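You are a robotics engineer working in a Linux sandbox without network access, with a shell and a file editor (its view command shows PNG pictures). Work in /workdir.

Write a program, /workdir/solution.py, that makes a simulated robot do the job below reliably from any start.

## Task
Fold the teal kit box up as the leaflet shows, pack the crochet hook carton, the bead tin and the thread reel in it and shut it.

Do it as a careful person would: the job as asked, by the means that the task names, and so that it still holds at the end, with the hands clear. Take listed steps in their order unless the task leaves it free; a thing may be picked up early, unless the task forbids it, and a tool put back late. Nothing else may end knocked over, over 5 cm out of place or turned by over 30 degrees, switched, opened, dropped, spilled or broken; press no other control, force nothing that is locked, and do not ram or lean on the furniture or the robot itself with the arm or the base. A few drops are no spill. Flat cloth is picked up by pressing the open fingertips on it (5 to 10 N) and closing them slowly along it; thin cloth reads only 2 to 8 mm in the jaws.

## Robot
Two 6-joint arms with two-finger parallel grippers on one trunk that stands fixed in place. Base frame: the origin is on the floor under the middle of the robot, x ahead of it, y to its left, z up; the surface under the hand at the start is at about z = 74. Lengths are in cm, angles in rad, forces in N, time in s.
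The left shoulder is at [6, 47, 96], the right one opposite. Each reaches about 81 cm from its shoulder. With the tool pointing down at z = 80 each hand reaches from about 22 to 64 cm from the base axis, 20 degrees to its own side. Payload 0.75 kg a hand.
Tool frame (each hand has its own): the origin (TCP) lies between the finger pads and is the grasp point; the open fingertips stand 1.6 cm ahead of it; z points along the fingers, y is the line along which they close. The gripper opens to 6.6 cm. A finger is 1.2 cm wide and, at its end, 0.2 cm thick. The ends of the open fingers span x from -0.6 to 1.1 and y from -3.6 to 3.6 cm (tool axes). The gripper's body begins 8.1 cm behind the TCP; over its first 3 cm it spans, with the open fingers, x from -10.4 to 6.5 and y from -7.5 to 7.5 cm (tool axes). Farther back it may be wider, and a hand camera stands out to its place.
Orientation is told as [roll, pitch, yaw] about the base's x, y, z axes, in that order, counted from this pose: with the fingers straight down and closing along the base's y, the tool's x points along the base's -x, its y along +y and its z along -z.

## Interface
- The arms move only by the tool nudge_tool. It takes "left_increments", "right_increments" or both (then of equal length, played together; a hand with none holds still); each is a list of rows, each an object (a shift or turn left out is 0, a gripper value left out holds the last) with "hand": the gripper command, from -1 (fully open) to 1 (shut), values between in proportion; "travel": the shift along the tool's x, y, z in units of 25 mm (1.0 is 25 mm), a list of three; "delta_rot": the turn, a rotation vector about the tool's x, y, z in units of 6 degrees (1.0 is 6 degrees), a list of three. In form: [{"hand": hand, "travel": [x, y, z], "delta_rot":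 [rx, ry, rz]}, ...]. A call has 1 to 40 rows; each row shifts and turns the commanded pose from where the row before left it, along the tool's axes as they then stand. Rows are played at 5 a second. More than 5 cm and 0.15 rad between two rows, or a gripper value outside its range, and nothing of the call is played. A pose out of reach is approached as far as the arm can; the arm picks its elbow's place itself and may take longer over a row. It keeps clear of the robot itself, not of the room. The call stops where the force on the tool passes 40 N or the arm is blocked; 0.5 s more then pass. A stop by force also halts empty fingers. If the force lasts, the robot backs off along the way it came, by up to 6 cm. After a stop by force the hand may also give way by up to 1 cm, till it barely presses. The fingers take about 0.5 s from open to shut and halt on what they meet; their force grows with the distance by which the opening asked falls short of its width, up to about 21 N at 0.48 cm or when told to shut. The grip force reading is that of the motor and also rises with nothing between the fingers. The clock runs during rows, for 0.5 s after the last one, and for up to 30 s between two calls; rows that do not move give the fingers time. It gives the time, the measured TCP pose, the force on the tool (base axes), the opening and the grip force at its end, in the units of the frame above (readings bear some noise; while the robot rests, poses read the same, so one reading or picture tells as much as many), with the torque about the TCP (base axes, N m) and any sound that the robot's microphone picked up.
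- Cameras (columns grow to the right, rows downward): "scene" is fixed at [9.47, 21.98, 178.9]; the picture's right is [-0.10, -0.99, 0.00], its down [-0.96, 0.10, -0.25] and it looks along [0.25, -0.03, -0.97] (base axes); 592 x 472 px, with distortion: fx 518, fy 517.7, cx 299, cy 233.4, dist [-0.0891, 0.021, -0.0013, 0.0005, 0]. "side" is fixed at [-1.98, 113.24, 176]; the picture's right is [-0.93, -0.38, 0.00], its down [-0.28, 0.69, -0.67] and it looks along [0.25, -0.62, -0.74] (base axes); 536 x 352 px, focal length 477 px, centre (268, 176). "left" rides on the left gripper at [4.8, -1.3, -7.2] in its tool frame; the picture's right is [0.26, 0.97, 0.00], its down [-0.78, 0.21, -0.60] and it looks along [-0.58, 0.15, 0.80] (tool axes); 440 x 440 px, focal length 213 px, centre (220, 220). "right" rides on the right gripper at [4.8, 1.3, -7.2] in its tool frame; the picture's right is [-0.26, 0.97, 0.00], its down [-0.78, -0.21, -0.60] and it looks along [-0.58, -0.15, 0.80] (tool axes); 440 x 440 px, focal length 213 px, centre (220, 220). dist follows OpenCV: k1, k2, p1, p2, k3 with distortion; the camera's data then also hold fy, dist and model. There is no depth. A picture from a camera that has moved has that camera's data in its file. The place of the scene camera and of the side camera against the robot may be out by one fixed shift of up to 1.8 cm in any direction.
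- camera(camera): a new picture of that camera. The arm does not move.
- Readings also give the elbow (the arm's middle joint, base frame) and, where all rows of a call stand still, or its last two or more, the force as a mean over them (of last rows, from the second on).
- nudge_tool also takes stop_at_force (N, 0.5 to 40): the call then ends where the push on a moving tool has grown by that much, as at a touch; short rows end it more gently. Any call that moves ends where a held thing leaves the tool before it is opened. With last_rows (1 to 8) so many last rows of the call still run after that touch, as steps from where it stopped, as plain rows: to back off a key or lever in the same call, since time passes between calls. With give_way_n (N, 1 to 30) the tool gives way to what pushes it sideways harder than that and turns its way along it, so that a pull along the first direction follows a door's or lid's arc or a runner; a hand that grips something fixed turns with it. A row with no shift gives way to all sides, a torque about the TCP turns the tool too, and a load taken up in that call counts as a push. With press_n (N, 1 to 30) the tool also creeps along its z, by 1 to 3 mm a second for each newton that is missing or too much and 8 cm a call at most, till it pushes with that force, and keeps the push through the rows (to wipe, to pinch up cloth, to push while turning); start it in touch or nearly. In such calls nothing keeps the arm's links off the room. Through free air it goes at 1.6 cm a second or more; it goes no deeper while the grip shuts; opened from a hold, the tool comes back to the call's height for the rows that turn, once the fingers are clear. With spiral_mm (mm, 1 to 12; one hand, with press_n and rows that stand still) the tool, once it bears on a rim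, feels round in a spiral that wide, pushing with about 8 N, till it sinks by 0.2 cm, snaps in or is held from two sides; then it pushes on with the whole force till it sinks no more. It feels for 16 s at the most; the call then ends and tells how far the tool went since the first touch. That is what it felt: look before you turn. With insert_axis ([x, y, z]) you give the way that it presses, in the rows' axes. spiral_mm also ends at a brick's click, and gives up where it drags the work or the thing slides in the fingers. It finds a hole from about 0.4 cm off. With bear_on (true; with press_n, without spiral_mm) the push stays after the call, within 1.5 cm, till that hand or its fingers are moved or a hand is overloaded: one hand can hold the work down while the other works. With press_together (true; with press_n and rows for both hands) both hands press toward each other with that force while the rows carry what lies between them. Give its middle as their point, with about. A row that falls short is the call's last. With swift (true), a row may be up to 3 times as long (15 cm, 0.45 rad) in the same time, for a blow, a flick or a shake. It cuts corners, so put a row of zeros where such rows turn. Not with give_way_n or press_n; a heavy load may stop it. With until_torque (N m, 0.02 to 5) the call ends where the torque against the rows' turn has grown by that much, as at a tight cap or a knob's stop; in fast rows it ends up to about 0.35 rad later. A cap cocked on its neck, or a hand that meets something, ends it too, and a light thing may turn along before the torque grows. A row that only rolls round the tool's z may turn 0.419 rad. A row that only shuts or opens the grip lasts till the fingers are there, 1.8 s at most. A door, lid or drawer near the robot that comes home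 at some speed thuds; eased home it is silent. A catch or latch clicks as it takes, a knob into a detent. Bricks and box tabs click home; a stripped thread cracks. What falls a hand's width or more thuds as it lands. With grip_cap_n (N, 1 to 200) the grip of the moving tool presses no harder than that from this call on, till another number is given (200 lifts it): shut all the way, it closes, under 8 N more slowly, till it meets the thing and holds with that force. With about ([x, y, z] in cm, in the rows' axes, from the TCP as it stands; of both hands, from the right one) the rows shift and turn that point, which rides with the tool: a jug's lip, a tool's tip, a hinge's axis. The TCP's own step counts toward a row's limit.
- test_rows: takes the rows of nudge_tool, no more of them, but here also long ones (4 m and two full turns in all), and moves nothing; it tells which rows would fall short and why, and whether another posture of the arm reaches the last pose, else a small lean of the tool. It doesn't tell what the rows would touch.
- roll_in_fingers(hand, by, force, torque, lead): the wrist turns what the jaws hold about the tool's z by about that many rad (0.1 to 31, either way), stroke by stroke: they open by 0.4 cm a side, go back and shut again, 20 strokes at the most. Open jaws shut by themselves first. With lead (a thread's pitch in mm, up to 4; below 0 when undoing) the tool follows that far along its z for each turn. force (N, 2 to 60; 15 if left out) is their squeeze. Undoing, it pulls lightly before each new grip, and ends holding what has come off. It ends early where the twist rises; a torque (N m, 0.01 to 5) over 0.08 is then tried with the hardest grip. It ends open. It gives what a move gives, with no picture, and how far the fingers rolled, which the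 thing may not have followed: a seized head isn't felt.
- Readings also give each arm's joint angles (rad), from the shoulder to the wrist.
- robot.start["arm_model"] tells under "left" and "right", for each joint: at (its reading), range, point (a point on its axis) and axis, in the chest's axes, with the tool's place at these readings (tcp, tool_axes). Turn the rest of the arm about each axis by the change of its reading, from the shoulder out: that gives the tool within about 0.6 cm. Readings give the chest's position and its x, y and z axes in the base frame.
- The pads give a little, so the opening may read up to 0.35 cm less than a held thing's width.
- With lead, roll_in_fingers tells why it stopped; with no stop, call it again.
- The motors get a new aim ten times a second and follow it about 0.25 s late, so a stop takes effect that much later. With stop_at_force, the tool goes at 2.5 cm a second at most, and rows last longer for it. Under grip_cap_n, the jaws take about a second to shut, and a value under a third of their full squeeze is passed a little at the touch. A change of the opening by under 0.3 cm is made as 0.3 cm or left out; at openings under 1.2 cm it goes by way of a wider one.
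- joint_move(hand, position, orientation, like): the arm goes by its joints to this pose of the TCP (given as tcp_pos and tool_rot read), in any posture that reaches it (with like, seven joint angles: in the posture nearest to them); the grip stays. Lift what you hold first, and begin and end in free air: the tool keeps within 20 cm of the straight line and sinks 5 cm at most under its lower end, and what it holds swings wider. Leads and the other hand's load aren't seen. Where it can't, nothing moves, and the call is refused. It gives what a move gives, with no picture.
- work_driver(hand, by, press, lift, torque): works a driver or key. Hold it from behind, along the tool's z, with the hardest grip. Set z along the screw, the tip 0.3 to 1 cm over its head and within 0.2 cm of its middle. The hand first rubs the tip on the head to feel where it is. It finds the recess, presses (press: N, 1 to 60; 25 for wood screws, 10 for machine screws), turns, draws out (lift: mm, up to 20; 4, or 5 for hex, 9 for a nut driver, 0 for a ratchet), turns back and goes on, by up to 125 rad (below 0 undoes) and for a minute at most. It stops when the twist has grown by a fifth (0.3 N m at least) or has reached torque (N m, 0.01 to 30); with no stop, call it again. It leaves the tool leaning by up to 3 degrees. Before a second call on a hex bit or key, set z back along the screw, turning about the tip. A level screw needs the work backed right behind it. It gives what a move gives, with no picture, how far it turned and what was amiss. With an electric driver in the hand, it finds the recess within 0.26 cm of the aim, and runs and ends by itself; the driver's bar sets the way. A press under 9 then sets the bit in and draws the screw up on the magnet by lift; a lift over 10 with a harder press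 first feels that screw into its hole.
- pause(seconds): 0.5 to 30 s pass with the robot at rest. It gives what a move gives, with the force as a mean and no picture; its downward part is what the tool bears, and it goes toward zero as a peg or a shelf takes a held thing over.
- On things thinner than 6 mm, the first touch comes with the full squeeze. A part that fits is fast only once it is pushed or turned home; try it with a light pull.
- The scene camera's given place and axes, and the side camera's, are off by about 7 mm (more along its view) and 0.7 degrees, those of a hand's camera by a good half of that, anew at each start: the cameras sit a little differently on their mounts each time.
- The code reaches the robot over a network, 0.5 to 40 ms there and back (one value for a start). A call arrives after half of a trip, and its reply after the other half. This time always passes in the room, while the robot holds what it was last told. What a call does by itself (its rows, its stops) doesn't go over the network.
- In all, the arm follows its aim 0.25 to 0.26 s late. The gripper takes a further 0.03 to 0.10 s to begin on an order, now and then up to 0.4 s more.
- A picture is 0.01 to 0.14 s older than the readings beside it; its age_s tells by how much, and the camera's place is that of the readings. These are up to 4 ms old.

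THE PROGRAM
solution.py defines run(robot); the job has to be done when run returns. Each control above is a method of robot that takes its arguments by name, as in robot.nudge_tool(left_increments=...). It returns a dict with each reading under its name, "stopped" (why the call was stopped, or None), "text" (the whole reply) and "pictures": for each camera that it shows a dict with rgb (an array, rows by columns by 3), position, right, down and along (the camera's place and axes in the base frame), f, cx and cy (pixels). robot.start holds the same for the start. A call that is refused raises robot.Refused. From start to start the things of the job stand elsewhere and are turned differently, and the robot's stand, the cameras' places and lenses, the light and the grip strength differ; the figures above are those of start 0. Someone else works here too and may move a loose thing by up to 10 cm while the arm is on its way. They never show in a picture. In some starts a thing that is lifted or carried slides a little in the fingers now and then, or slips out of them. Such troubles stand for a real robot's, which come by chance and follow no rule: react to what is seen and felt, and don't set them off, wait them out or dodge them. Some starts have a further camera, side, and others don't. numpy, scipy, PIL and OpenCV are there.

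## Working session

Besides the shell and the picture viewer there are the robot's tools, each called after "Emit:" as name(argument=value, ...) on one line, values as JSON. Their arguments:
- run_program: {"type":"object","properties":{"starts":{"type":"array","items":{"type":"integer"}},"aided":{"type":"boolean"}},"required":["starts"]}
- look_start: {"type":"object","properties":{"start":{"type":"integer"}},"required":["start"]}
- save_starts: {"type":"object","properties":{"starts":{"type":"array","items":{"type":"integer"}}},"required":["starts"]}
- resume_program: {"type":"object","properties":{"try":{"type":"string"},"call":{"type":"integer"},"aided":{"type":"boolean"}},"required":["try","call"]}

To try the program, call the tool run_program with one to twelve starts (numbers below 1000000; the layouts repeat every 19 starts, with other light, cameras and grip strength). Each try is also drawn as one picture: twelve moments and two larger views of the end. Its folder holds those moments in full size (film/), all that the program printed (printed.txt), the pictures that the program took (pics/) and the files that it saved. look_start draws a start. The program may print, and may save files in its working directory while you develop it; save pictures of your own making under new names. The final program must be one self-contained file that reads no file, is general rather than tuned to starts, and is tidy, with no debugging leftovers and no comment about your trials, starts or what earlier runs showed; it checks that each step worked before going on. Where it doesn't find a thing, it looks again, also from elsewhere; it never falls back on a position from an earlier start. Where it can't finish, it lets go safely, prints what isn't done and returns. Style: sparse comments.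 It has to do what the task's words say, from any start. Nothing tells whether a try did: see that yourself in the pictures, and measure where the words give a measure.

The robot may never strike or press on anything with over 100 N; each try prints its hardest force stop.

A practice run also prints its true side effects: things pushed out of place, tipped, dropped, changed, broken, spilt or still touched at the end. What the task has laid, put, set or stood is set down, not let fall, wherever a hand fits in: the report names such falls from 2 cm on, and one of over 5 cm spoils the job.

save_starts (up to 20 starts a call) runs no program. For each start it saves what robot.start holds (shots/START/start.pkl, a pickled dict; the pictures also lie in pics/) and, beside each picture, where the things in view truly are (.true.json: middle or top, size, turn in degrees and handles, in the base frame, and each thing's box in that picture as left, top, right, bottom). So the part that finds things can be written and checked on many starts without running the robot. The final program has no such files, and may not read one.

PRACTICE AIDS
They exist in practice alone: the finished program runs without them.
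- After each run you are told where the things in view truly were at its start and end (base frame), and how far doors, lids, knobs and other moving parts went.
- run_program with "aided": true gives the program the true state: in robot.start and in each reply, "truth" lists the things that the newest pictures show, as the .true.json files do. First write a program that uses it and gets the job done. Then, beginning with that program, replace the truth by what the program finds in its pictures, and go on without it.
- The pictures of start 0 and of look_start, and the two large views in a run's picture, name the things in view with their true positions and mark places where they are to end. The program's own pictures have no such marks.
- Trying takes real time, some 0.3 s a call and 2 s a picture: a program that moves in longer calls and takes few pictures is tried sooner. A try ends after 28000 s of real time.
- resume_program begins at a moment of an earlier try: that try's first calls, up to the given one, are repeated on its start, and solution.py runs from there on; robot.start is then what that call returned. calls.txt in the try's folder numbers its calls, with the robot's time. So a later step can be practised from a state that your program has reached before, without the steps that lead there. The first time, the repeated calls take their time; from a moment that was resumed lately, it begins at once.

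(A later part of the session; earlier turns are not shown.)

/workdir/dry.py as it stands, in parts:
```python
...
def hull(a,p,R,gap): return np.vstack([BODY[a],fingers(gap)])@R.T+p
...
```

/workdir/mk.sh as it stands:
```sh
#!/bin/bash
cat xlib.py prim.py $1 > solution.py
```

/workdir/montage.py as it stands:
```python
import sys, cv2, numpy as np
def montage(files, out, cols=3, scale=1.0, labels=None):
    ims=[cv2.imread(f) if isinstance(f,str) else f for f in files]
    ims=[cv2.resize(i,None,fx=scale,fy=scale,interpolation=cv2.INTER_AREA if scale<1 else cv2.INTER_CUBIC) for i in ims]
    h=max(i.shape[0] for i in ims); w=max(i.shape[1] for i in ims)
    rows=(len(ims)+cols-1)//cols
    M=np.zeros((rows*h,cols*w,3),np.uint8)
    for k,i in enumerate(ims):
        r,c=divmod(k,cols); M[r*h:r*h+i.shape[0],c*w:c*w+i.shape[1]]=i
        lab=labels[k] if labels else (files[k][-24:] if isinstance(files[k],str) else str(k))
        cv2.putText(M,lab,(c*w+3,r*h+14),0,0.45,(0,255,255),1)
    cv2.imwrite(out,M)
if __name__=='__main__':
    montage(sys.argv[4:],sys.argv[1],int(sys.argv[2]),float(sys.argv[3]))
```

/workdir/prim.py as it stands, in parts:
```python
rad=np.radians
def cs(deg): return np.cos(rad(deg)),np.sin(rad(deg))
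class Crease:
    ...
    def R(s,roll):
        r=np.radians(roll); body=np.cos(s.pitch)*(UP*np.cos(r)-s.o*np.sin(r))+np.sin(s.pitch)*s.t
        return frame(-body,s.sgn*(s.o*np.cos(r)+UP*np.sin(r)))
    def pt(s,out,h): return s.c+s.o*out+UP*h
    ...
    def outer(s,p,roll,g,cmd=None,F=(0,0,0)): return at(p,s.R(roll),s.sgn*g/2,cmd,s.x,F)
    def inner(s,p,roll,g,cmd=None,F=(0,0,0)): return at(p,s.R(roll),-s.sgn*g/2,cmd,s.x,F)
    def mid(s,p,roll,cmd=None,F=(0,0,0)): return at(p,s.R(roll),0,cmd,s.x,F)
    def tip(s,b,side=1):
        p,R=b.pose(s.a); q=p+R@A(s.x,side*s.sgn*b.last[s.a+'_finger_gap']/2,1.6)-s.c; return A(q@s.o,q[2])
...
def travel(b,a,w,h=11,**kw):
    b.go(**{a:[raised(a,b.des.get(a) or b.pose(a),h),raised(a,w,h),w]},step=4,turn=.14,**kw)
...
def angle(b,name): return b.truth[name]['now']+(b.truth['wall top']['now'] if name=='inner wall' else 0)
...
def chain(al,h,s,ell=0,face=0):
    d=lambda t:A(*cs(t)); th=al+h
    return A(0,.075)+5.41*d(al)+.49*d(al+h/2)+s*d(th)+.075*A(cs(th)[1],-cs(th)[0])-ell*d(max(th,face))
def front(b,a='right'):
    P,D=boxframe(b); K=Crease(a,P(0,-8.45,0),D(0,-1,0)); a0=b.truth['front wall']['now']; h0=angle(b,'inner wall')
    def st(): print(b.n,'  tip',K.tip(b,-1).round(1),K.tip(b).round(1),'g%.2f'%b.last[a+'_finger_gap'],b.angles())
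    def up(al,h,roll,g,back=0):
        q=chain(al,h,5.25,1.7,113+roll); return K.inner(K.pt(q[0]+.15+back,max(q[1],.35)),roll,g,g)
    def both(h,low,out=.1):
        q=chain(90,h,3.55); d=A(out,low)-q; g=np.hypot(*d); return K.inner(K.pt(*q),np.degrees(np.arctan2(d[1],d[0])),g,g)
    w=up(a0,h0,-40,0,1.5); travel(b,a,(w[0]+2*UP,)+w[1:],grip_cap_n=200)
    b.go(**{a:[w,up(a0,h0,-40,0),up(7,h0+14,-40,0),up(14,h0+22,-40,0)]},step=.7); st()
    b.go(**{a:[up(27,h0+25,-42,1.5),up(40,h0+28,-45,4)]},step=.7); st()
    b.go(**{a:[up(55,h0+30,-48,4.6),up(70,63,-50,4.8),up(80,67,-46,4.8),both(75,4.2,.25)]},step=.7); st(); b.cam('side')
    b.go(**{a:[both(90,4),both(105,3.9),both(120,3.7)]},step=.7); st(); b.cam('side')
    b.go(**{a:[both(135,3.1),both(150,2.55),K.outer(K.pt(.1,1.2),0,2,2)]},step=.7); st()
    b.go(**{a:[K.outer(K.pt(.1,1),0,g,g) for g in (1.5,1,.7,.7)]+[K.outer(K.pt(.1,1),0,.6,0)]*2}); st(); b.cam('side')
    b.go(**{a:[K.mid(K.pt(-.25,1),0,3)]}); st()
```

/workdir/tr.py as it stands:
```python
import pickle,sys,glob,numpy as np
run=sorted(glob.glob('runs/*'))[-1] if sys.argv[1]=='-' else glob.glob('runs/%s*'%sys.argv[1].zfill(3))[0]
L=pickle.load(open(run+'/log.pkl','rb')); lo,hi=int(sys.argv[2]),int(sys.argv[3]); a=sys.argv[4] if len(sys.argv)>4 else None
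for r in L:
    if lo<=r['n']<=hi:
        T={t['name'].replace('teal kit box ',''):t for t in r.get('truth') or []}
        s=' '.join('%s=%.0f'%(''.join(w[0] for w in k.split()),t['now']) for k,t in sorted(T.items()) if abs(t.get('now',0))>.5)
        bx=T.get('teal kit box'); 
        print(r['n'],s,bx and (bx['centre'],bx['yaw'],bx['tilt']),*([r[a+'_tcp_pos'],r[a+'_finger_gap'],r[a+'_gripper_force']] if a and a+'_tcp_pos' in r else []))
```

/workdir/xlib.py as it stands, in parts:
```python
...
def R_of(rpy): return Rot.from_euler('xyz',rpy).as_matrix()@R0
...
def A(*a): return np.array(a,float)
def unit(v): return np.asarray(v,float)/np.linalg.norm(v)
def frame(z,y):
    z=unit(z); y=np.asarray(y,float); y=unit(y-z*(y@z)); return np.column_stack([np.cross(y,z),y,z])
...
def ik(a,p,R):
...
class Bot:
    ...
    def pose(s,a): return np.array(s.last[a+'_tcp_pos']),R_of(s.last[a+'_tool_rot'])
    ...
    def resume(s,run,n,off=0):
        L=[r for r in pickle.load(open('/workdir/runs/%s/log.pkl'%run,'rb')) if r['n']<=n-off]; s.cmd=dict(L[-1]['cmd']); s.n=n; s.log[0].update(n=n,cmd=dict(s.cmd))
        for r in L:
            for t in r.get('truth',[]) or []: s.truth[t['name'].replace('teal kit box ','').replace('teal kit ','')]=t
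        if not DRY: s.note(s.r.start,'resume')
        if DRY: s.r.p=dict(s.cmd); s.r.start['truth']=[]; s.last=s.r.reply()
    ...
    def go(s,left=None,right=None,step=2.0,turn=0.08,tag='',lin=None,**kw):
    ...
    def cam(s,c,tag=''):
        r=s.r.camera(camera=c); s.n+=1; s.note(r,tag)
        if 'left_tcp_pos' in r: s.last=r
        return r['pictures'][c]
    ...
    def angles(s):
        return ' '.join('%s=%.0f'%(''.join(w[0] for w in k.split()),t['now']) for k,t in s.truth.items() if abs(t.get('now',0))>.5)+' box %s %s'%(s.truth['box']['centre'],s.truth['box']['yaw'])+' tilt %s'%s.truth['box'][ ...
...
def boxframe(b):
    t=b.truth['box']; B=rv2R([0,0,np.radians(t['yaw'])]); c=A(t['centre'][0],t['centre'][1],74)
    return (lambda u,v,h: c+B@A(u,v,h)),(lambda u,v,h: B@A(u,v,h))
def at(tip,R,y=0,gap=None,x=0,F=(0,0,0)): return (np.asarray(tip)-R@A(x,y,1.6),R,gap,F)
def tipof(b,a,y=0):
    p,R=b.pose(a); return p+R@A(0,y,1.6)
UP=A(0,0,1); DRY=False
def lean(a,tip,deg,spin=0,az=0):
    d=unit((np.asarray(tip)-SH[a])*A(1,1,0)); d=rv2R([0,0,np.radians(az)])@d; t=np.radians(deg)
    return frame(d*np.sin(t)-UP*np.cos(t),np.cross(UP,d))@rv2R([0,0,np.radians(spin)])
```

Emit:
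resume_program(try="034_start8", call=166, aided=true)

```text
start 8: the program ran to its end; ended at 388 s after 56 calls; force stops 2, the hardest at 40 N; side effects: none; picture: runs/036_start8/film.png
truly, at the start (base frame, cm): teal kit box middle [44.6, 20.3, 74.1], turned 4.0 degrees; crochet hook carton middle [44.6, -14.8, 74.8], turned -8.0 degrees; teal kit box inside top [44.6, 20.4, 74.2], turned 4.0 degrees; bead tin middle [28.6, -8.7, 74.9], turned -98.0 degrees; thread reel middle [32.6, -1.0, 74.9], turned -67.0 degrees; teal kit box left side middle [33.3, 19.5, 74.1], turned to -0.0 degrees (shut 90.0, open 0.0); teal kit box left front ear middle [34.2, 8.3, 74.1], turned to -0.0 degrees (shut 90.0, open 0.0); teal kit box front wall middle [45.5, 9.2, 74.1], turned to -0.0 degrees (shut 90.0, open 0.0); teal kit box left back ear middle [32.5, 30.5, 74.1], turned to 0.0 degrees (shut 90.0, open 0.0); teal kit box wall top middle [45.7, 6.3, 74.1], turned to -0.0 degrees (shut 90.0, open 0.0); teal kit box inner wall middle [45.9, 3.4, 74.1], turned to -0.0 degrees (shut 90.0, open 0.0); teal kit box back wall middle [43.7, 31.5, 74.1], turned to -0.0 degrees (shut 90.0, open 0.0); teal kit box right side middle [55.9, 21.2, 74.1], turned to -0.0 degrees (shut 90.0, open 0.0); teal kit box right front ear middle [56.7, 10.1, 74.1], turned to -0.0 degrees (shut 90.0, open 0.0); teal kit box left lid wing middle [32.5, 41.8, 74.1], turned to 0.0 degrees (shut 90.0, open 0.0); teal kit box right back ear middle [55.0, 32.3, 74.1], turned to 0.0 degrees (shut 90.0, open 0.0)
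truly, at the end (base frame, cm): teal kit box middle [39.4, -0.6, 74.1], turned 1.0 degrees; crochet hook carton middle [50.0, -26.6, 74.8], turned -8.0 degrees; teal kit box inside top [39.4, -0.5, 74.2], turned 1.0 degrees; bead tin middle [28.7, -28.4, 74.9], turned -96.0 degrees; thread reel middle [51.9, -13.4, 74.9], turned -69.0 degrees; teal kit box back wall middle [39.3, 10.5, 74.1], turned to 0.0 degrees (shut 90.0, open 0.0); teal kit box inner wall middle [39.5, -11.3, 80.8], turned to 66.1 degrees (shut 90.0, open 0.0); teal kit box wall top middle [39.5, -12.7, 78.5], turned to 8.3 degrees (shut 90.0, open 0.0); teal kit box left back ear middle [29.7, 10.3, 76.7], turned to -13.4 degrees (shut 90.0, open 0.0); teal kit box front wall middle [39.5, -10.8, 76.2], turned to 50.0 degrees (shut 90.0, open 0.0); teal kit box right back ear middle [48.6, 10.5, 76.7], turned to -10.2 degrees (shut 90.0, open 0.0); teal kit box left front ear middle [33.4, -9.4, 77.1], turned to 81.4 degrees (shut 90.0, open 0.0); teal kit box right front ear middle [45.3, -9.0, 76.9], turned to 85.0 degrees (shut 90.0, open 0.0); teal kit box left side middle [30.4, -0.7, 76.8], turned to 82.1 degrees (shut 90.0, open 0.0); teal kit box right side middle [48.2, -0.5, 76.8], turned to 86.5 degrees (shut 90.0, open 0.0); teal kit box lid middle [39.2, 21.3, 74.1], turned to -0.0 degrees (shut 90.0, open 0.0)
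truly, parts that move: teal kit box left side turns from 90 (shut) to 0 (open) degrees: -0 at the start, -0 to 136.1 on the way, 82.1 at the end; teal kit box left front ear turns from 90 (shut) to 0 (open) degrees: -0 at the start, -12.5 to 153.3 on the way, 81.4 at the end; teal kit box front wall turns from 90 (shut) to 0 (open) degrees: -0 at the start, -0.6 to 91.9 on the way, 50 at the end; teal kit box left back ear turns from 90 (shut) to 0 (open) degrees: 0 at the start, -13.4 to 0 on the way, -13.4 at the end; teal kit box wall top turns from 90 (shut) to 0 (open) degrees: -0 at the start, -0.8 to 20.6 on the way, 8.3 at the end; teal kit box inner wall turns from 90 (shut) to 0 (open) degrees: -0 at the start, -0.1 to 128.7 on the way, 66.1 at the end; teal kit box back wall turns from 90 (shut) to 0 (open) degrees: -0 at the start, -8.3 to 0.4 on the way, 0 at the end; teal kit box right side turns from 90 (shut) to 0 (open) degrees: -0 at the start, -0 to 140.2 on the way, 86.5 at the end
169 thread reel 4.06
175 bead tin 4.77
186 moved lbe=-13 rbe=-11 ls=82 rs=86 wt=5 iw=21 rfe=-2 box [38.7, 0.0, 74.1] 0.0 tilt 0
188 hold [38.28 21.1  74.53] [4.4, -4.1, 26.9]
196 left front ear (1, 0) g0.10 [51 84 g0.10] [101 87 g0.10] [153 86 g0.13] lbe=-13 rbe=-11 ls=82 rs=86 lfe=80 wt=5 iw=21 rfe=-2 box [39.1, -0.2, 74.1] 0.0 tilt 0
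204 right front ear (-1, 20) g0.06 [50 91 g0.10] [101 83 g0.10] [159 79 g0.22] lbe=-13 rbe=-11 ls=82 rs=86 lfe=80 wt=5 iw=21 rfe=83 box [39.3, -0.1, 74.1] 1.0 tilt 0
208 hold [38.79  5.67 74.35] [10.0, -12.0, 24.3]
210   tip [7.4 4.6] [7.4 4.6] g0.00 lbe=-13 rbe=-11 ls=82 rs=86 lfe=80 fw=10 wt=14 iw=37 rfe=83 box [39.3, -0.2, 74.1] 1.0 tilt 0
211   tip [3.9 7.7] [6.7 4.9] g3.97 lbe=-13 rbe=-11 ls=82 rs=86 lfe=80 fw=35 wt=19 iw=45 rfe=83 box [39.3, -0.2, 74.1] 1.0 tilt 0
212   tip [-4.   7.2] [0.  4.4] g4.86 lbe=-13 rbe=-11 ls=80 rs=84 lfe=99 fw=92 wt=21 iw=52 rfe=106 box [39.3, -0.1, 74.1] 1.0 tilt 0
214   tip [-3.6  5.8] [0.1 5.4] g3.74 lbe=-13 rbe=-11 ls=82 rs=84 lfe=98 fw=92 wt=14 iw=78 rfe=102 box [39.5, 0.0, 74.1] 1.0 tilt 0
   >> 216 stopped in row 4 (right hand): the force on the tool passed its limit at 40 N (the readings are from after the stop); the commanded pose is now the measured one
216   tip [-3.5  5.7] [0.7 5.5] g4.22 lbe=-13 rbe=-11 ls=83 rs=84 lfe=93 fw=90 wt=15 iw=80 rfe=93 box [39.7, 0.2, 74.1] 2.0 tilt 0
   >> 217 stopped in row 5 (right hand): the force on the tool passed its limit at 40 N (the readings are from after the stop); the commanded pose is now the measured one
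217   tip [-2.5  5.6] [-0.7  5.5] g1.79 lbe=-13 rbe=-11 ls=85 rs=85 lfe=89 fw=87 wt=15 iw=93 rfe=89 box [40.1, 1.3, 74.1] 3.0 tilt 0
219   tip [-2.   1.7] [1.  1.7] g3.01 lbe=-13 rbe=-11 ls=87 rs=87 lfe=90 fw=90 wt=20 iw=129 rfe=90 box [39.5, -0.6, 74.1] 1.0 tilt 0
lbe=-13 rbe=-10 ls=82 rs=86 lfe=81 fw=50 wt=8 iw=66 rfe=85 box [39.4, -0.6, 74.1] 1.0 tilt 0
```

View /workdir/runs/036_start8/film.png

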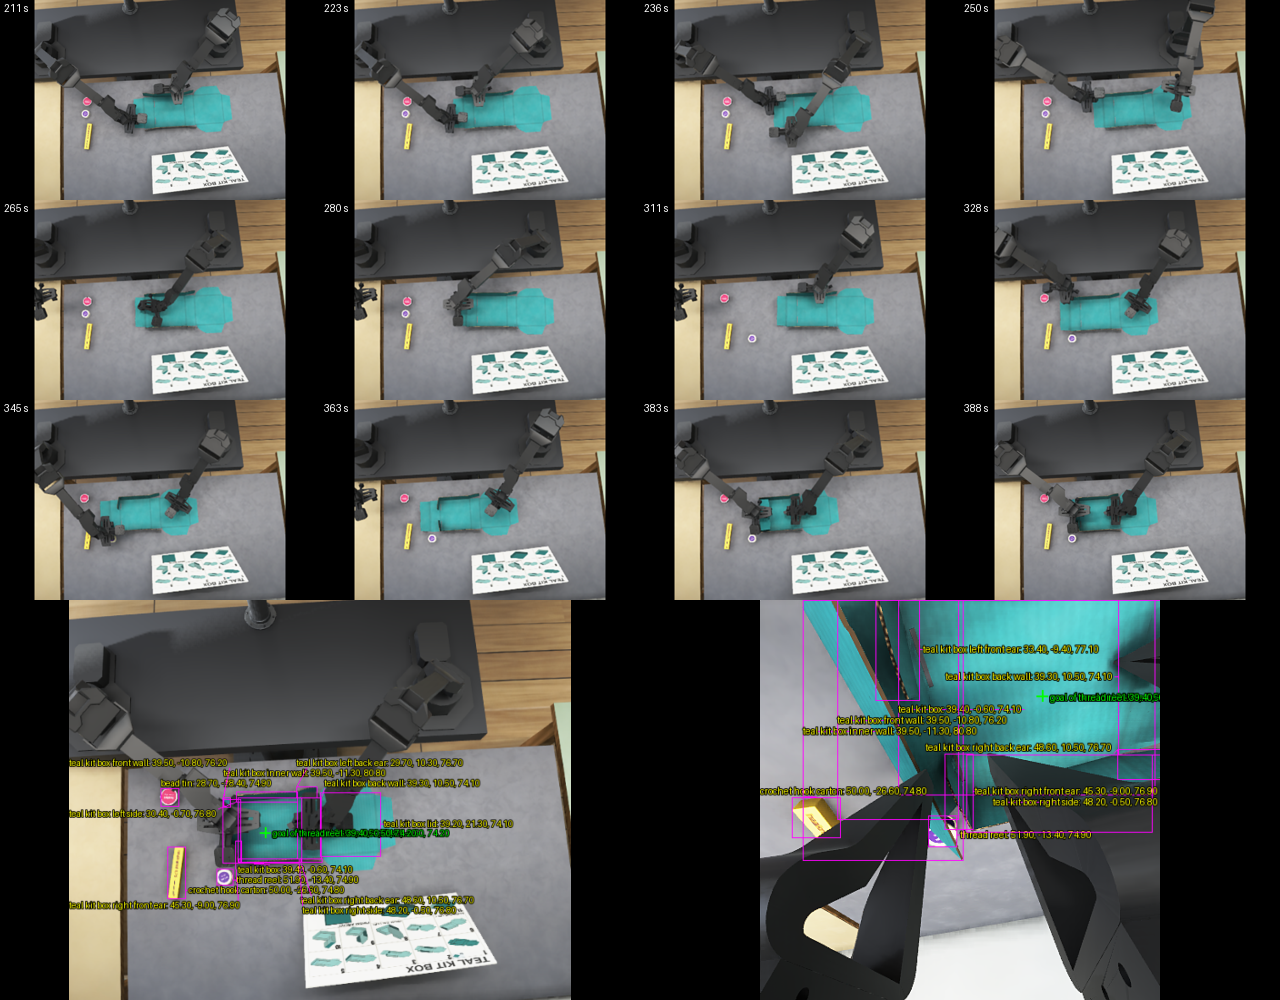

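```bash
cd /workdir && ls runs/036_start8/pics | head -40; python3 tr.py - 208 222 right; cat pm.py
```

```text
202_side.json
202_side.png
224_left.json
224_left.png
235_right.json
235_right.png
244_right.json
244_right.png
254_side.json
254_side.png
257_side.json
257_side.png
260_side.json
260_side.png
263_side.json
263_side.png
264_right.json
264_right.png
208 lbe=-13 lfe=80 ls=82 rbe=-11 rfe=83 rs=86 ([39.4, -0.3, 74.1], 0.0, 0) [32.74, -39.94, 95.63] 6.59 0.0
209 iw=21 lbe=-13 lfe=80 ls=82 rbe=-11 rfe=83 rs=86 wt=5 ([39.4, -0.2, 74.1], 0.0, 0) [39.66, -21.19, 77.88] 0.0 25.5
210 fw=10 iw=37 lbe=-13 lfe=80 ls=82 rbe=-11 rfe=83 rs=86 wt=14 ([39.3, -0.2, 74.1], 1.0, 0) [39.58, -17.23, 79.79] 0.0 24.9
211 fw=35 iw=45 lbe=-13 lfe=80 ls=82 rbe=-11 rfe=83 rs=86 wt=19 ([39.3, -0.2, 74.1], 1.0, 0) [39.96, -15.2, 81.43] 3.97 0.1
212 fw=92 iw=52 lbe=-13 lfe=99 ls=80 rbe=-11 rfe=106 rs=84 wt=21 ([39.3, -0.1, 74.1], 1.0, 0) [39.79, -7.66, 81.1] 4.86 0.1
213 fw=92 iw=52 lbe=-13 lfe=99 ls=80 rbe=-11 rfe=106 rs=84 wt=21 ([39.3, -0.1, 74.1], 1.0, 0)
214 fw=92 iw=78 lbe=-13 lfe=98 ls=82 rbe=-11 rfe=102 rs=84 wt=14 ([39.5, 0.0, 74.1], 1.0, 0) [40.17, -7.15, 81.2] 3.74 2.7
215 fw=92 iw=78 lbe=-13 lfe=98 ls=82 rbe=-11 rfe=102 rs=84 wt=14 ([39.5, 0.0, 74.1], 1.0, 0)
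216 fw=90 iw=80 lbe=-13 lfe=93 ls=83 rbe=-11 rfe=93 rs=84 wt=15 ([39.7, 0.2, 74.1], 2.0, 0) [40.53, -7.41, 81.24] 4.22 0.0
217 fw=87 iw=93 lbe=-13 lfe=89 ls=85 rbe=-11 rfe=89 rs=85 wt=15 ([40.1, 1.3, 74.1], 3.0, 0) [40.96, -7.26, 81.19] 1.79 0.1
218 fw=87 iw=93 lbe=-13 lfe=89 ls=85 rbe=-11 rfe=89 rs=85 wt=15 ([40.1, 1.3, 74.1], 3.0, 0)
219 fw=90 iw=129 lbe=-13 lfe=90 ls=87 rbe=-11 rfe=90 rs=87 wt=20 ([39.5, -0.6, 74.1], 1.0, 0) [39.67, -8.28, 77.3] 3.01 0.7
220 fw=50 iw=66 lbe=-13 lfe=82 ls=82 rbe=-10 rfe=85 rs=87 wt=8 ([39.4, -0.6, 74.1], 1.0, 0) [39.63, -8.25, 85.62] 2.94 0.1
221 fw=50 iw=66 lbe=-13 lfe=81 ls=82 rbe=-10 rfe=85 rs=87 wt=8 ([39.4, -0.6, 74.1], 1.0, 0)
222 fw=50 iw=66 lbe=-13 lfe=81 ls=82 rbe=-10 rfe=85 rs=86 wt=8 ([39.4, -0.6, 74.1], 1.0, 0)
import glob,cv2,sys
from montage import montage
run=sorted(glob.glob('runs/*'))[-1] if sys.argv[1]=='-' else glob.glob('runs/%03d_*'%int(sys.argv[1]))[0]
fs=[f for f in sorted(glob.glob(run+'/pics/*.png')) if '/000_' not in f]
if len(sys.argv)>4: fs=eval('fs'+sys.argv[4]) if ':' in sys.argv[4] else [fs[i] for i in eval(sys.argv[4])]
ims=[cv2.imread(f) for f in fs]
ims=[cv2.rotate(i,cv2.ROTATE_180) if ('left' in f or 'right' in f) else i for i,f in zip(ims,fs)]
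montage(ims,'v/m.png',int(sys.argv[2]),float(sys.argv[3]),[f.split('/')[-1] for f in fs]); print(len(fs))
```

```bash
cd /workdir && python3 -c "
import cv2
from montage import montage
fs=['254_side','257_side','260_side','263_side']
ims=[cv2.imread('runs/036_start8/pics/%s.png'%f) for f in fs]
print(ims[0].shape)
ims=[i[20:150,220:400] for i in ims]
montage(ims,'v/m.png',2,3.5,fs)"; sed -n 1,200p runs/036_start8/calls.txt | tail -3;  tail -15 runs/036_start8/calls.txt | cut -c1-200
```

```text
(352, 536, 3)
198 345.0 s nudge_tool
199 346.3 s nudge_tool
200 348.9 s nudge_tool
208 370.2 s nudge_tool
209 372.6 s nudge_tool
210 375.7 s nudge_tool
211 377.4 s nudge_tool
212 380.6 s nudge_tool
213 380.6 s camera
214 382.8 s nudge_tool
215 382.8 s camera
216 384.1 s nudge_tool
217 385.5 s nudge_tool
218 385.5 s camera
219 386.6 s nudge_tool
220 388.2 s nudge_tool
221 388.2 s camera
222 388.2 s camera
```

View /workdir/v/m.png

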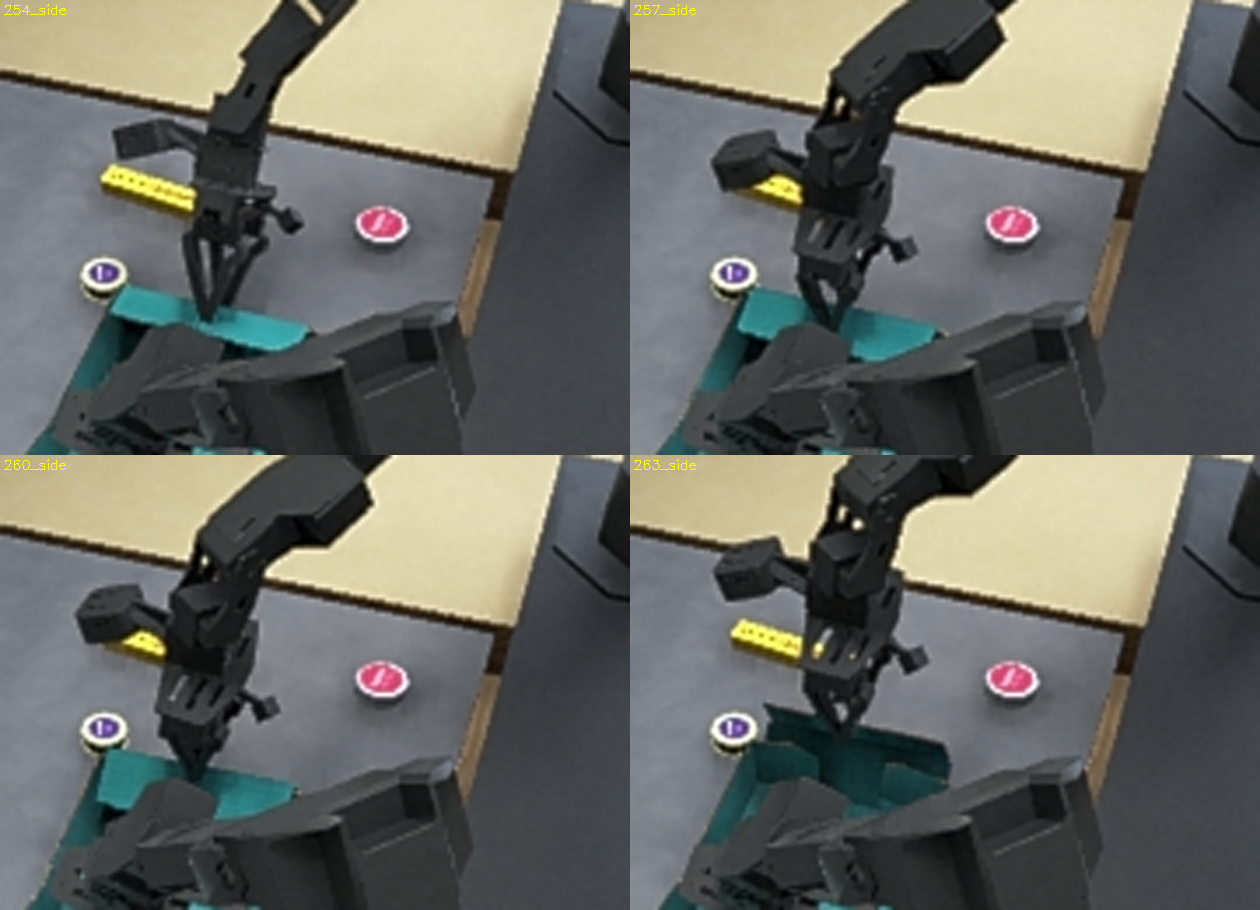

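```bash
cd /workdir
cat > e21.py <<'E'
def job(b):
    b.resume('036_start8',219); a='right'
    P,D=boxframe(b); K=Crease(a,P(0,-8.45,0),D(0,-1,0))
    def st(): print(b.n,'tip',K.tip(b,-1).round(1),K.tip(b).round(1),'g%.2f f%.1f'%(b.last[a+'_finger_gap'],b.last[a+'_gripper_force']),b.last[a+'_contact_force'],b.angles())
    st()
    for g in (2,1.3,.9,.6,0):
        b.go(right=[K.mid(K.pt(-.25,1.7),0,g)]*3); st()
    b.go(right=[K.mid(K.pt(-.25,1.2),0,0)]); st()
    b.go(right=[K.mid(K.pt(-.25,.7),0,0)]); st()
    b.go(right=[K.mid(K.pt(-.25,1.2),0,1.5)]*3); st()
    b.go(right=[K.mid(K.pt(-.25,1.2),0,3)]*3); st()
    b.go(right=[K.mid(K.pt(-.25,9),0,3)]); st(); b.cam('right'); b.cam('side')
E
./mk.sh e21.py
```

```text
(no output)
```

Emit:
resume_program(try="036_start8", call=219, aided=true)

```text
start 8: the program ran to its end; ended at 400 s after 12 calls; force stops 2, the hardest at 40 N; side effects: none; picture: runs/037_start8/film.png
truly, at the start (base frame, cm): teal kit box middle [44.6, 20.3, 74.1], turned 4.0 degrees; crochet hook carton middle [44.6, -14.8, 74.8], turned -8.0 degrees; teal kit box inside top [44.6, 20.4, 74.2], turned 4.0 degrees; bead tin middle [28.6, -8.7, 74.9], turned -98.0 degrees; thread reel middle [32.6, -1.0, 74.9], turned -67.0 degrees; teal kit box left side middle [33.3, 19.5, 74.1], turned to -0.0 degrees (shut 90.0, open 0.0); teal kit box left front ear middle [34.2, 8.3, 74.1], turned to -0.0 degrees (shut 90.0, open 0.0); teal kit box front wall middle [45.5, 9.2, 74.1], turned to -0.0 degrees (shut 90.0, open 0.0); teal kit box left back ear middle [32.5, 30.5, 74.1], turned to 0.0 degrees (shut 90.0, open 0.0); teal kit box wall top middle [45.7, 6.3, 74.1], turned to -0.0 degrees (shut 90.0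, open 0.0); teal kit box inner wall middle [45.9, 3.4, 74.1], turned to -0.0 degrees (shut 90.0, open 0.0); teal kit box back wall middle [43.7, 31.5, 74.1], turned to -0.0 degrees (shut 90.0, open 0.0); teal kit box right side middle [55.9, 21.2, 74.1], turned to -0.0 degrees (shut 90.0, open 0.0); teal kit box right front ear middle [56.7, 10.1, 74.1], turned to -0.0 degrees (shut 90.0, open 0.0); teal kit box left lid wing middle [32.5, 41.8, 74.1], turned to 0.0 degrees (shut 90.0, open 0.0); teal kit box right back ear middle [55.0, 32.3, 74.1], turned to 0.0 degrees (shut 90.0, open 0.0)
truly, at the end (base frame, cm): teal kit box middle [40.3, 1.1, 74.1], turned 1.0 degrees; crochet hook carton middle [50.0, -26.6, 74.8], turned -8.0 degrees; teal kit box inside top [40.2, 1.2, 74.2], turned 1.0 degrees; bead tin middle [28.7, -28.4, 74.9], turned -96.0 degrees; thread reel middle [51.9, -13.4, 74.9], turned -69.0 degrees; teal kit box inner wall middle [40.5, -8.4, 80.0], turned to 73.7 degrees (shut 90.0, open 0.0); teal kit box back wall middle [40.0, 12.3, 74.1], turned to -0.0 degrees (shut 90.0, open 0.0); teal kit box wall top middle [40.5, -10.8, 78.5], turned to 28.2 degrees (shut 90.0, open 0.0); teal kit box front wall middle [40.5, -9.0, 76.2], turned to 51.1 degrees (shut 90.0, open 0.0); teal kit box left side middle [31.3, 0.9, 76.8], turned to 82.0 degrees (shut 90.0, open 0.0); teal kit box left back ear middle [30.4, 11.9, 76.7], turned to -12.6 degrees (shut 90.0, open 0.0); teal kit box left front ear middle [34.4, -7.7, 77.2], turned to 81.6 degrees (shut 90.0, open 0.0); teal kit box right front ear middle [46.3, -7.2, 77.0], turned to 85.1 degrees (shut 90.0, open 0.0); teal kit box right side middle [49.0, 1.3, 76.8], turned to 86.5 degrees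 (shut 90.0, open 0.0); teal kit box right back ear middle [49.3, 12.4, 76.7], turned to -10.6 degrees (shut 90.0, open 0.0); teal kit box lid middle [39.7, 23.1, 74.1], turned to 0.0 degrees (shut 90.0, open 0.0)
truly, parts that move: teal kit box left side turns from 90 (shut) to 0 (open) degrees: -0 at the start, -0 to 90.3 on the way, 82 at the end; teal kit box left front ear turns from 90 (shut) to 0 (open) degrees: -0 at the start, -1.6 to 153.3 on the way, 81.6 at the end; teal kit box front wall turns from 90 (shut) to 0 (open) degrees: -0 at the start, -0.1 to 92 on the way, 51.1 at the end; teal kit box left back ear turns from 90 (shut) to 0 (open) degrees: 0 at the start, -12.6 to 0 on the way, -12.6 at the end; teal kit box wall top turns from 90 (shut) to 0 (open) degrees: -0 at the start, -0 to 54.3 on the way, 28.2 at the end; teal kit box inner wall turns from 90 (shut) to 0 (open) degrees: -0 at the start, -0 to 127.1 on the way, 73.7 at the end; teal kit box back wall turns from 90 (shut) to 0 (open) degrees: -0 at the start, -9.6 to 0.4 on the way, -0 at the end; teal kit box right side turns from 90 (shut) to 0 (open) degrees: -0 at the start, -0 to 90.5 on the way, 86.5 at the end
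219 tip [-1.5  4.2] [1.5 4. ] g3.04 f3.4 [-2.1, -2.4, 20.1] wt=24 iw=110 fw=90 rfe=90 lfe=90 ls=85 lbe=-13 rs=86 rbe=-11 box [39.9, 1.5, 74.1] 2.0 tilt 0
   >> 220 stopped in row 4 (right hand): the held thing left the tool; the commanded pose is now the measured one
220 tip [-1.8  2.9] [0.2 2.9] g2.05 f2.0 [-3.7, -5.2, -0.7] wt=35 iw=117 fw=90 rfe=90 lfe=90 ls=87 lbe=-13 rs=87 rbe=-11 box [40.2, 2.0, 74.1] 3.0 tilt 0
   >> 221 stopped in row 3 (right hand): the held thing left the tool; the commanded pose is now the measured one
221 tip [-0.7  2.2] [0.3 2.2] g1.06 f3.2 [-6.7, -8.0, -1.3] wt=45 iw=126 fw=90 rfe=90 lfe=90 ls=88 lbe=-13 rs=88 rbe=-11 box [40.2, 1.8, 74.1] 1.0 tilt 0
222 tip [-0.8  2.2] [-0.2  2.2] g0.61 f7.8 [-7.3, -9.3, 2.5] wt=52 iw=127 fw=90 rfe=90 lfe=90 ls=88 lbe=-13 rs=88 rbe=-11 box [40.3, 2.3, 74.1] 1.0 tilt 0
223 tip [-0.7  2.2] [-0.2  2.2] g0.58 f9.8 [-7.3, -10.1, 2.8] wt=54 iw=126 fw=90 rfe=90 lfe=90 ls=88 lbe=-13 rs=88 rbe=-11 box [40.3, 2.3, 74.1] 1.0 tilt 0
224 tip [-0.7  2.2] [-0.2  2.2] g0.51 f33.4 [2.7, 2.2, 6.5] wt=54 iw=125 fw=90 rfe=90 lfe=90 ls=88 lbe=-13 rs=88 rbe=-11 box [40.3, 2.3, 74.1] 1.0 tilt 0
225 tip [-0.8  2.2] [-0.3  2.2] g0.51 f33.2 [-2.0, -2.6, 11.7] wt=54 iw=125 fw=90 rfe=90 lfe=90 ls=88 lbe=-13 rs=88 rbe=-11 box [40.3, 2.4, 74.1] 1.0 tilt 0
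226 tip [-0.9  2.2] [-0.4  2.2] g0.51 f33.1 [2.4, 1.9, 18.5] wt=54 iw=125 fw=90 rfe=90 lfe=90 ls=88 lbe=-13 rs=88 rbe=-11 box [40.3, 2.5, 74.1] 2.0 tilt 0
227 tip [-1.2  1.7] [0.3 1.7] g1.54 f1.1 [1.8, 1.2, -0.3] wt=46 iw=121 fw=90 rfe=90 lfe=90 ls=88 lbe=-13 rs=88 rbe=-11 box [40.3, 1.9, 74.1] 1.0 tilt 0
228 tip [-2.   1.9] [1.  1.9] g3.04 f0.2 [10.3, 10.1, -4.8] wt=40 iw=108 fw=89 rfe=90 lfe=90 ls=88 lbe=-13 rs=88 rbe=-11 box [40.3, 1.3, 74.1] 2.0 tilt 0
229 tip [-1.9  9.4] [1.1 9.4] g3.04 f0.1 [0.5, -0.3, -6.7] wt=28 iw=74 fw=51 rfe=85 lfe=82 ls=82 lbe=-13 rs=86 rbe=-11 box [40.3, 1.1, 74.1] 1.0 tilt 0
```

```bash
cd /workdir && python3 - <<'E'
import json,glob
for f in glob.glob('shots/8/pics/*scene.true.json'):
    for t in json.load(open(f))['things']:
        if 'wall' in t['name'] or t['name']=='teal kit box' or 'front ear' in t['name']: print({k:v for k,v in t.items() if k not in('box',)})
E
cat > e22.py <<'E'
def job(b):
    b.resume('037_start8',224); a='right'
    P,D=boxframe(b); K=Crease(a,P(0,-8.45,0),D(0,-1,0))
    def st(): print(b.n,'L',(tipof(b,'left')-P(0,-8.45,0)).round(2),b.last['left_contact_force'],'g%.2f'%b.last[a+'_finger_gap'],b.angles())
    st(); p,R=b.pose('left'); b.go(left=[(p+8*UP,R)])
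    q=P(-6.3,-8.1,5.85); R=lean('left',q,42,0,10); p=q-R@A(1.26,0,.4)
    b.go(left=[(p+3*UP+D(0,3,0),R),(p+1.5*UP,R)]); st()
    b.go(right=[b.pose('right')+(0,)]*2,grip_cap_n=8); st()
    b.go(left=[(p,R)],step=.5); st()
    for F in (10,16,22,28,34):
        r=b.go(left=[(p,R,0,-F*UP)]); st()
        if r['stopped']: break
    b.cam('side'); b.go(left=[(p,R),(p+4*UP+D(0,3,0),R)]); st()
    b.go(right=[b.pose('right')+(3,)]*3,grip_cap_n=200); st()
    b.go(right=[(b.pose('right')[0]+7*UP,b.pose('right')[1])]); st(); b.cam('right')
E
./mk.sh e22.py; python3 dry.py 8 -v | cut -c1-100
```

```text
{'name': 'teal kit box', 'centre': [44.6, 20.3, 74.1], 'size': [17.2, 16.9, 0.2], 'yaw': 4.0, 'tilt': 0, 'foot_top_z': [74.0, 74.2]}
{'name': 'teal kit box left front ear', 'centre': [34.2, 8.3, 74.1], 'handles': [[35.5, 6.2, 74.1]], 'moves': 'turns', 'axis': [-1.0, -0.08, 0.0], 'pivot': [33.9, 11.3, 74.1], 'now': -0.0, 'shut_open': [90.0, 0.0]}
{'name': 'teal kit box front wall', 'centre': [45.5, 9.2, 74.1], 'moves': 'turns', 'axis': [-1.0, -0.08, 0.0], 'pivot': [45.2, 11.9, 74.1], 'now': -0.0, 'shut_open': [90.0, 0.0]}
{'name': 'teal kit box wall top', 'centre': [45.7, 6.3, 74.1], 'moves': 'turns', 'axis': [-1.0, -0.08, 0.0], 'pivot': [45.7, 6.5, 74.1], 'now': -0.0, 'shut_open': [90.0, 0.0]}
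{'name': 'teal kit box inner wall', 'centre': [45.9, 3.4, 74.1], 'handles': [[46.0, 1.5, 74.1]], 'moves': 'turns', 'axis': [-1.0, -0.08, 0.0], 'pivot': [45.7, 6.0, 74.1], 'now': -0.0, 'shut_open': [90.0, 0.0]}
{'name': 'teal kit box back wall', 'centre': [43.7, 31.5, 74.1], 'moves': 'turns', 'axis': [1.0, 0.08, 0.0], 'pivot': [43.9, 28.8, 74.1], 'now': -0.0, 'shut_open': [90.0, 0.0]}
{'name': 'teal kit box right front ear', 'centre': [56.7, 10.1, 74.1], 'handles': [[56.4, 7.8, 74.1]], 'moves': 'turns', 'axis': [-1.0, -0.08, 0.0], 'pivot': [56.5, 13.0, 74.1], 'now': -0.0, 'shut_open': [90.0, 0.0]}
224 L [-1.54 12.13  0.46] [0, 0, 0] g6.60 ls=88 lfe=90 fw=90 lbe=-13 wt=54 iw=125 rs=88 rfe=90 rbe=-
   [1] clear 3.0 low 7.0 l d45 q6 0.6..0.7 q7 -1.8..-1.7
   [2] clear 0.1 low 8.8 l d47 q6 0.2..0.7 q7 -1.8..-0.8
226 L [-5.23 -1.13  7.3 ] [0, 0, 0] g6.60 ls=88 lfe=90 fw=90 lbe=-13 wt=54 iw=125 rs=88 rfe=90 rbe=-
   [3] clear 0.1 low 8.8 r d53 q6 1.1..1.1 q7 0.8..0.8
227 L [-5.23 -1.13  7.3 ] [0, 0, 0] g6.60 ls=88 lfe=90 fw=90 lbe=-13 wt=54 iw=125 rs=88 rfe=90 rbe=-
   [4] clear 0.1 low 7.3 l d47 q6 0.2..0.2 q7 -0.9..-0.8
228 L [-5.23 -1.13  5.8 ] [0, 0, 0] g6.60 ls=88 lfe=90 fw=90 lbe=-13 wt=54 iw=125 rs=88 rfe=90 rbe=-
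   [5] clear 0.1 low 7.3 l d47 q6 0.2..0.2 q7 -0.9..-0.9
229 L [-5.23 -1.13  5.8 ] [0, 0, 0] g6.60 ls=88 lfe=90 fw=90 lbe=-13 wt=54 iw=125 rs=88 rfe=90 rbe=-
   [6] clear 0.1 low 7.3 l d47 q6 0.2..0.2 q7 -0.9..-0.9
230 L [-5.23 -1.13  5.8 ] [0, 0, 0] g6.60 ls=88 lfe=90 fw=90 lbe=-13 wt=54 iw=125 rs=88 rfe=90 rbe=-
   [7] clear 0.1 low 7.3 l d47 q6 0.2..0.2 q7 -0.9..-0.9
231 L [-5.23 -1.13  5.8 ] [0, 0, 0] g6.60 ls=88 lfe=90 fw=90 lbe=-13 wt=54 iw=125 rs=88 rfe=90 rbe=-
   [8] clear 0.1 low 7.3 l d47 q6 0.2..0.2 q7 -0.9..-0.9
232 L [-5.23 -1.13  5.8 ] [0, 0, 0] g6.60 ls=88 lfe=90 fw=90 lbe=-13 wt=54 iw=125 rs=88 rfe=90 rbe=-
   [9] clear 0.1 low 7.3 l d47 q6 0.2..0.2 q7 -0.9..-0.9
233 L [-5.23 -1.13  5.8 ] [0, 0, 0] g6.60 ls=88 lfe=90 fw=90 lbe=-13 wt=54 iw=125 rs=88 rfe=90 rbe=-
   [11] clear 0.1 low 7.3 l d47 q6 0.2..0.2 q7 -0.9..-0.7
235 L [-5.29  1.87  9.8 ] [0, 0, 0] g6.60 ls=88 lfe=90 fw=90 lbe=-13 wt=54 iw=125 rs=88 rfe=90 rbe=-
   [12] clear 0.1 low 9.5 r d53 q6 1.1..1.1 q7 0.8..0.8
236 L [-5.29  1.87  9.8 ] [0, 0, 0] g3.00 ls=88 lfe=90 fw=90 lbe=-13 wt=54 iw=125 rs=88 rfe=90 rbe=-
   [13] clear 0.1 low 11.3 r d54 q6 1.1..1.2 q7 0.8..0.8
237 L [-5.29  1.87  9.8 ] [0, 0, 0] g3.00 ls=88 lfe=90 fw=90 lbe=-13 wt=54 iw=125 rs=88 rfe=90 rbe=-
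time 20.800000000000004 calls 14
```

```bash
cd /workdir && cat > s1.py <<'E'
from dry import *
import pickle
L=[r for r in pickle.load(open('runs/037_start8/log.pkl','rb')) if r['n']==224][-1]
pr,Rr=np.array(L['right_tcp_pos']),R_of(L['right_tool_rot']); HR=cKDTree(hull('right',pr,Rr,.5))
out=[]
for u in (-6.5,):
  q=A(40.3+u,2.3-8.1,79.85)
  for lu in range(0,61,10):
    for lv in range(0,51,10):
      z=unit(A(np.tan(np.radians(lu)),-np.tan(np.radians(lv)),-1))
      for s in (1,-1):
        R=frame(z,np.cross(z,A(0,s,0))); p=q-R@A(.25,0,1.6); j=ik('left',p,R)
        if j is None: continue
        H=hull('left',p,R,0); c=HR.query(H)[0].min()
        out.append((c,u,lu,lv,s,j[6],j[4],j[5],H[:,2].min()-74))
for o in sorted(out,reverse=True)[:14]: print(np.round(o,1))
E
python3 s1.py
```

```text
[ 2.5 -6.5 60.   0.   1.  54.1  1.2 -0.4  3.5]
[ 2.5 -6.5 60.   0.  -1.  53.6  1.2  2.7  3.5]
[ 2.5 -6.5 60.  10.   1.  52.2  1.1 -0.5  3.4]
[ 2.5 -6.5 60.  10.  -1.  51.8  1.1  2.6  3.3]
[ 2.4 -6.5 60.  20.  -1.  49.9  1.   2.5  3.1]
[ 2.4 -6.5 60.  20.   1.  50.4  1.  -0.6  3.2]
[ 2.4 -6.5 60.  30.   1.  48.4  0.9 -0.8  3. ]
[ 2.4 -6.5 60.  30.  -1.  48.   0.9  2.3  2.9]
[ 2.4 -6.5 60.  40.   1.  46.3  0.8 -1.   2.8]
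[ 2.4 -6.5 60.  40.  -1.  45.9  0.8  2.2  2.6]
[ 2.4 -6.5 60.  50.   1.  44.1  0.7 -1.2  2.4]
[ 2.4 -6.5 60.  50.  -1.  43.7  0.7  1.9  2.1]
[ 1.9 -6.5 50.   0.   1.  54.3  1.1 -0.3  5.5]
[ 1.9 -6.5 50.   0.  -1.  53.8  1.1  2.8  5.5]
```

```bash
cd /workdir && python3 - <<'E'
s=open('prim.py').read()
i=s.index('def front(')
s=s[:i]+'''def front(b,u=4.5,a='right'):
    P,D=boxframe(b); K=Crease(a,P(u,-8.45,0),D(0,-1,0),pitch=0); a0=b.truth['front wall']['now']; h0=angle(b,'inner wall')
    def st(): print(b.n,'  tip',K.tip(b,-1).round(1),K.tip(b).round(1),'g%.2f f%.1f'%(b.last[a+'_finger_gap'],b.last[a+'_gripper_force']),b.angles())
    def up(al,h,roll,g,back=0):
        q=chain(al,h,5.25,1.7,113+roll); return K.inner(K.pt(q[0]+.15+back,max(q[1],.35)),roll,g,g)
    def both(al,h,low):
        q=chain(al,h,3.55)+A(.15,.2); d=A(.1+low*cs(al)[0],low)-q; g=np.hypot(*d); return K.inner(K.pt(*q),np.degrees(np.arctan2(d[1],d[0])),g,g)
    w=up(a0,h0,-40,0,1.5); travel(b,a,(w[0]+2*UP,)+w[1:],grip_cap_n=200)
    b.go(**{a:[w,up(a0,h0,-40,0),up(7,h0+14,-40,0),up(14,h0+22,-40,0)]},step=.7); st()
    b.go(**{a:[up(27,h0+25,-42,1.5),up(40,h0+28,-45,4)]},step=.7); st()
    b.go(**{a:[up(55,h0+30,-48,4.6),up(68,63,-50,4.8),up(74,67,-46,4.8),both(80,78,4.2)]},step=.7); st()
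    b.go(**{a:[both(82,95,4),both(83,110,3.9),both(84,125,3.7)]},step=.7); st()
    b.go(**{a:[both(86,138,3.2),both(88,150,2.7),K.outer(K.pt(.15,2),0,1.9,1.9)]},step=.7); st()
    b.go(**{a:[K.outer(K.pt(.1,2),0,g,g) for g in (1.4,.9,.6,.6,.6)]}); st()
'''
open('prim.py','w').write(s)
E
cat > e23.py <<'E'
def job(b):
    b.resume('036_start8',208); a='right'
    front(b)
    P,D=boxframe(b)
    def st(): print(b.n,'L',(tipof(b,'left')-P(0,-8.45,0)).round(2),b.last['left_contact_force'],'g%.2f'%b.last[a+'_finger_gap'],b.angles())
    p,R=b.pose('left'); z=unit(D(np.tan(rad(25)),-np.tan(rad(20)),-1)); S=frame(z,np.cross(z,D(0,1,0))); q=P(-5.5,-8.1,5.85); w=lambda h,F=0:at(q+h*UP,S,0,0,.25,-F*UP)
    b.go(left=[(p+D(-5,0,8),R),w(2),w(1)]); st()
    b.go(left=[w(0)],step=.5); st()
    for F in (10,16,22,28,34):
        r=b.go(left=[w(0,F)]); st()
        if r['stopped']: break
    b.cam('side'); b.go(left=[w(0),w(4)]); st()
    b.go(right=[b.pose('right')+(3,)]*3,grip_cap_n=200); st()
    b.go(right=[(b.pose('right')[0]+7*UP,b.pose('right')[1])]); st(); b.cam('right')
E
./mk.sh e23.py; python3 dry.py 8 -v | grep clear| cut -c1-100
```

```text
   [1] clear 99.0 low 2.3 r d40 q6 0.8..1.2 q7 -0.6..-0.0
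   [2] clear 99.0 low 2.3 r d42 q6 0.7..0.7 q7 -0.6..-0.4
   [3] clear 99.0 low 2.3 r d42 q6 0.7..0.8 q7 -0.5..-0.4
   [4] clear 99.0 low 2.3 r d45 q6 0.7..0.8 q7 -0.5..-0.3
   [5] clear 9.5 low 2.3 r d52 q6 0.7..1.0 q7 -0.2..0.7
   [6] clear 7.0 low 2.3 r d55 q6 1.1..1.1 q7 0.7..0.8
   [7] clear 7.2 low 2.3 r d54 q6 1.1..1.1 q7 0.8..0.8Traceback (most recent call last):
  File "/workdir/dry.py", line 44, in <module>
    m=Mock(st); g['run'](m); print('time',m.t,'calls',m.n)
                ~~~~~~~~^^^
  File "solution.py", line 127, in run
    try: job(b)
         ~~~^^^
  File "solution.py", line 290, in job
    b.go(left=[(p+D(-5,0,8),R),w(2),w(1)]); st()
    ~~~~^^^^^^^^^^^^^^^^^^^^^^^^^^^^^^^^^^
  File "solution.py", line 105, in go
    if j is None or j[1]>1.21 or j[4]<.15 or j[4]>2.15 or abs(j[5])>3.0: raise RuntimeError('unreachable %s %s %s'%(a,q,j))
                                                                         ^^^^^^^^^^^^^^^^^^^^^^^^^^^^^^^^^^^^^^^^^^^^^^^^^^
RuntimeError: unreachable left [33.22474842 -8.13619191 83.29808169] [-0.96576288  0.52576641  1.64014051 -0.85797333  0.25922811 -3.00539381
 41.33768096]
```

```bash
cd /workdir && cat > s1.py <<'E'
from dry import *
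import pickle
Rr=frame(-UP,A(0,1,0)); pr=A(39.4+4.5,-8.45,77.6); HR=cKDTree(hull('right',pr,Rr,.5))
out=[]
for u in (-5.5,):
  q=A(39.4+u,-8.3,79.85)
  for lu in range(0,51,10):
    for lv in range(0,31,10):
      z=unit(A(np.tan(np.radians(lu)),-np.tan(np.radians(lv)),-1))
      for s in (1,-1):
        R=frame(z,np.cross(z,A(0,s,0))); p=q-R@A(.25,0,1.6); j=ik('left',p,R)
        if j is None: continue
        H=hull('left',p,R,0); c=HR.query(H)[0].min()
        out.append((c,u,lu,lv,s,j[6],j[4],j[5],H[:,2].min()-74))
for o in sorted(out,key=lambda o:o[2:5]): 
  if o[0]>3 and o[5]<58: print(np.round(o,1))
E
python3 s1.py
```

```text
[ 3.7 -5.5 30.   0.  -1.  57.7  1.2 -3.   5.8]
[ 3.6 -5.5 30.  10.  -1.  54.6  0.9 -3.1  5.7]
[ 3.6 -5.5 30.  10.   1.  55.1  0.9  0.1  5.7]
[ 3.5 -5.5 30.  20.  -1.  51.7  0.6 -3.1  5.6]
[ 3.5 -5.5 30.  20.   1.  52.1  0.7  0.   5.6]
[ 3.4 -5.5 30.  30.  -1.  49.   0.4  3.1  5.5]
[ 3.4 -5.5 30.  30.   1.  49.3  0.4 -0.1  5.5]
[ 4.3 -5.5 40.   0.  -1.  56.8  1.1  3.1  5.7]
[ 4.3 -5.5 40.   0.   1.  57.3  1.2 -0.   5.7]
[ 4.2 -5.5 40.  10.  -1.  54.   0.9  3.   5.7]
[ 4.2 -5.5 40.  10.   1.  54.5  0.9 -0.1  5.7]
[ 4.1 -5.5 40.  20.  -1.  51.4  0.7  2.9  5.6]
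[ 4.1 -5.5 40.  20.   1.  51.8  0.7 -0.2  5.6]
[ 4.  -5.5 40.  30.  -1.  48.8  0.5  2.7  5.6]
[ 4.  -5.5 40.  30.   1.  49.2  0.5 -0.4  5.6]
[ 4.7 -5.5 50.   0.  -1.  56.3  1.2  2.9  5.5]
[ 4.7 -5.5 50.   0.   1.  56.7  1.2 -0.2  5.5]
[ 4.7 -5.5 50.  10.  -1.  53.9  1.   2.8  5.2]
[ 4.7 -5.5 50.  10.   1.  54.4  1.  -0.3  5.3]
[ 4.6 -5.5 50.  20.  -1.  51.6  0.8  2.7  4.9]
[ 4.6 -5.5 50.  20.   1.  52.   0.8 -0.4  5. ]
[ 4.5 -5.5 50.  30.  -1.  49.3  0.7  2.5  4.5]
[ 4.5 -5.5 50.  30.   1.  49.7  0.7 -0.6  4.7]
```

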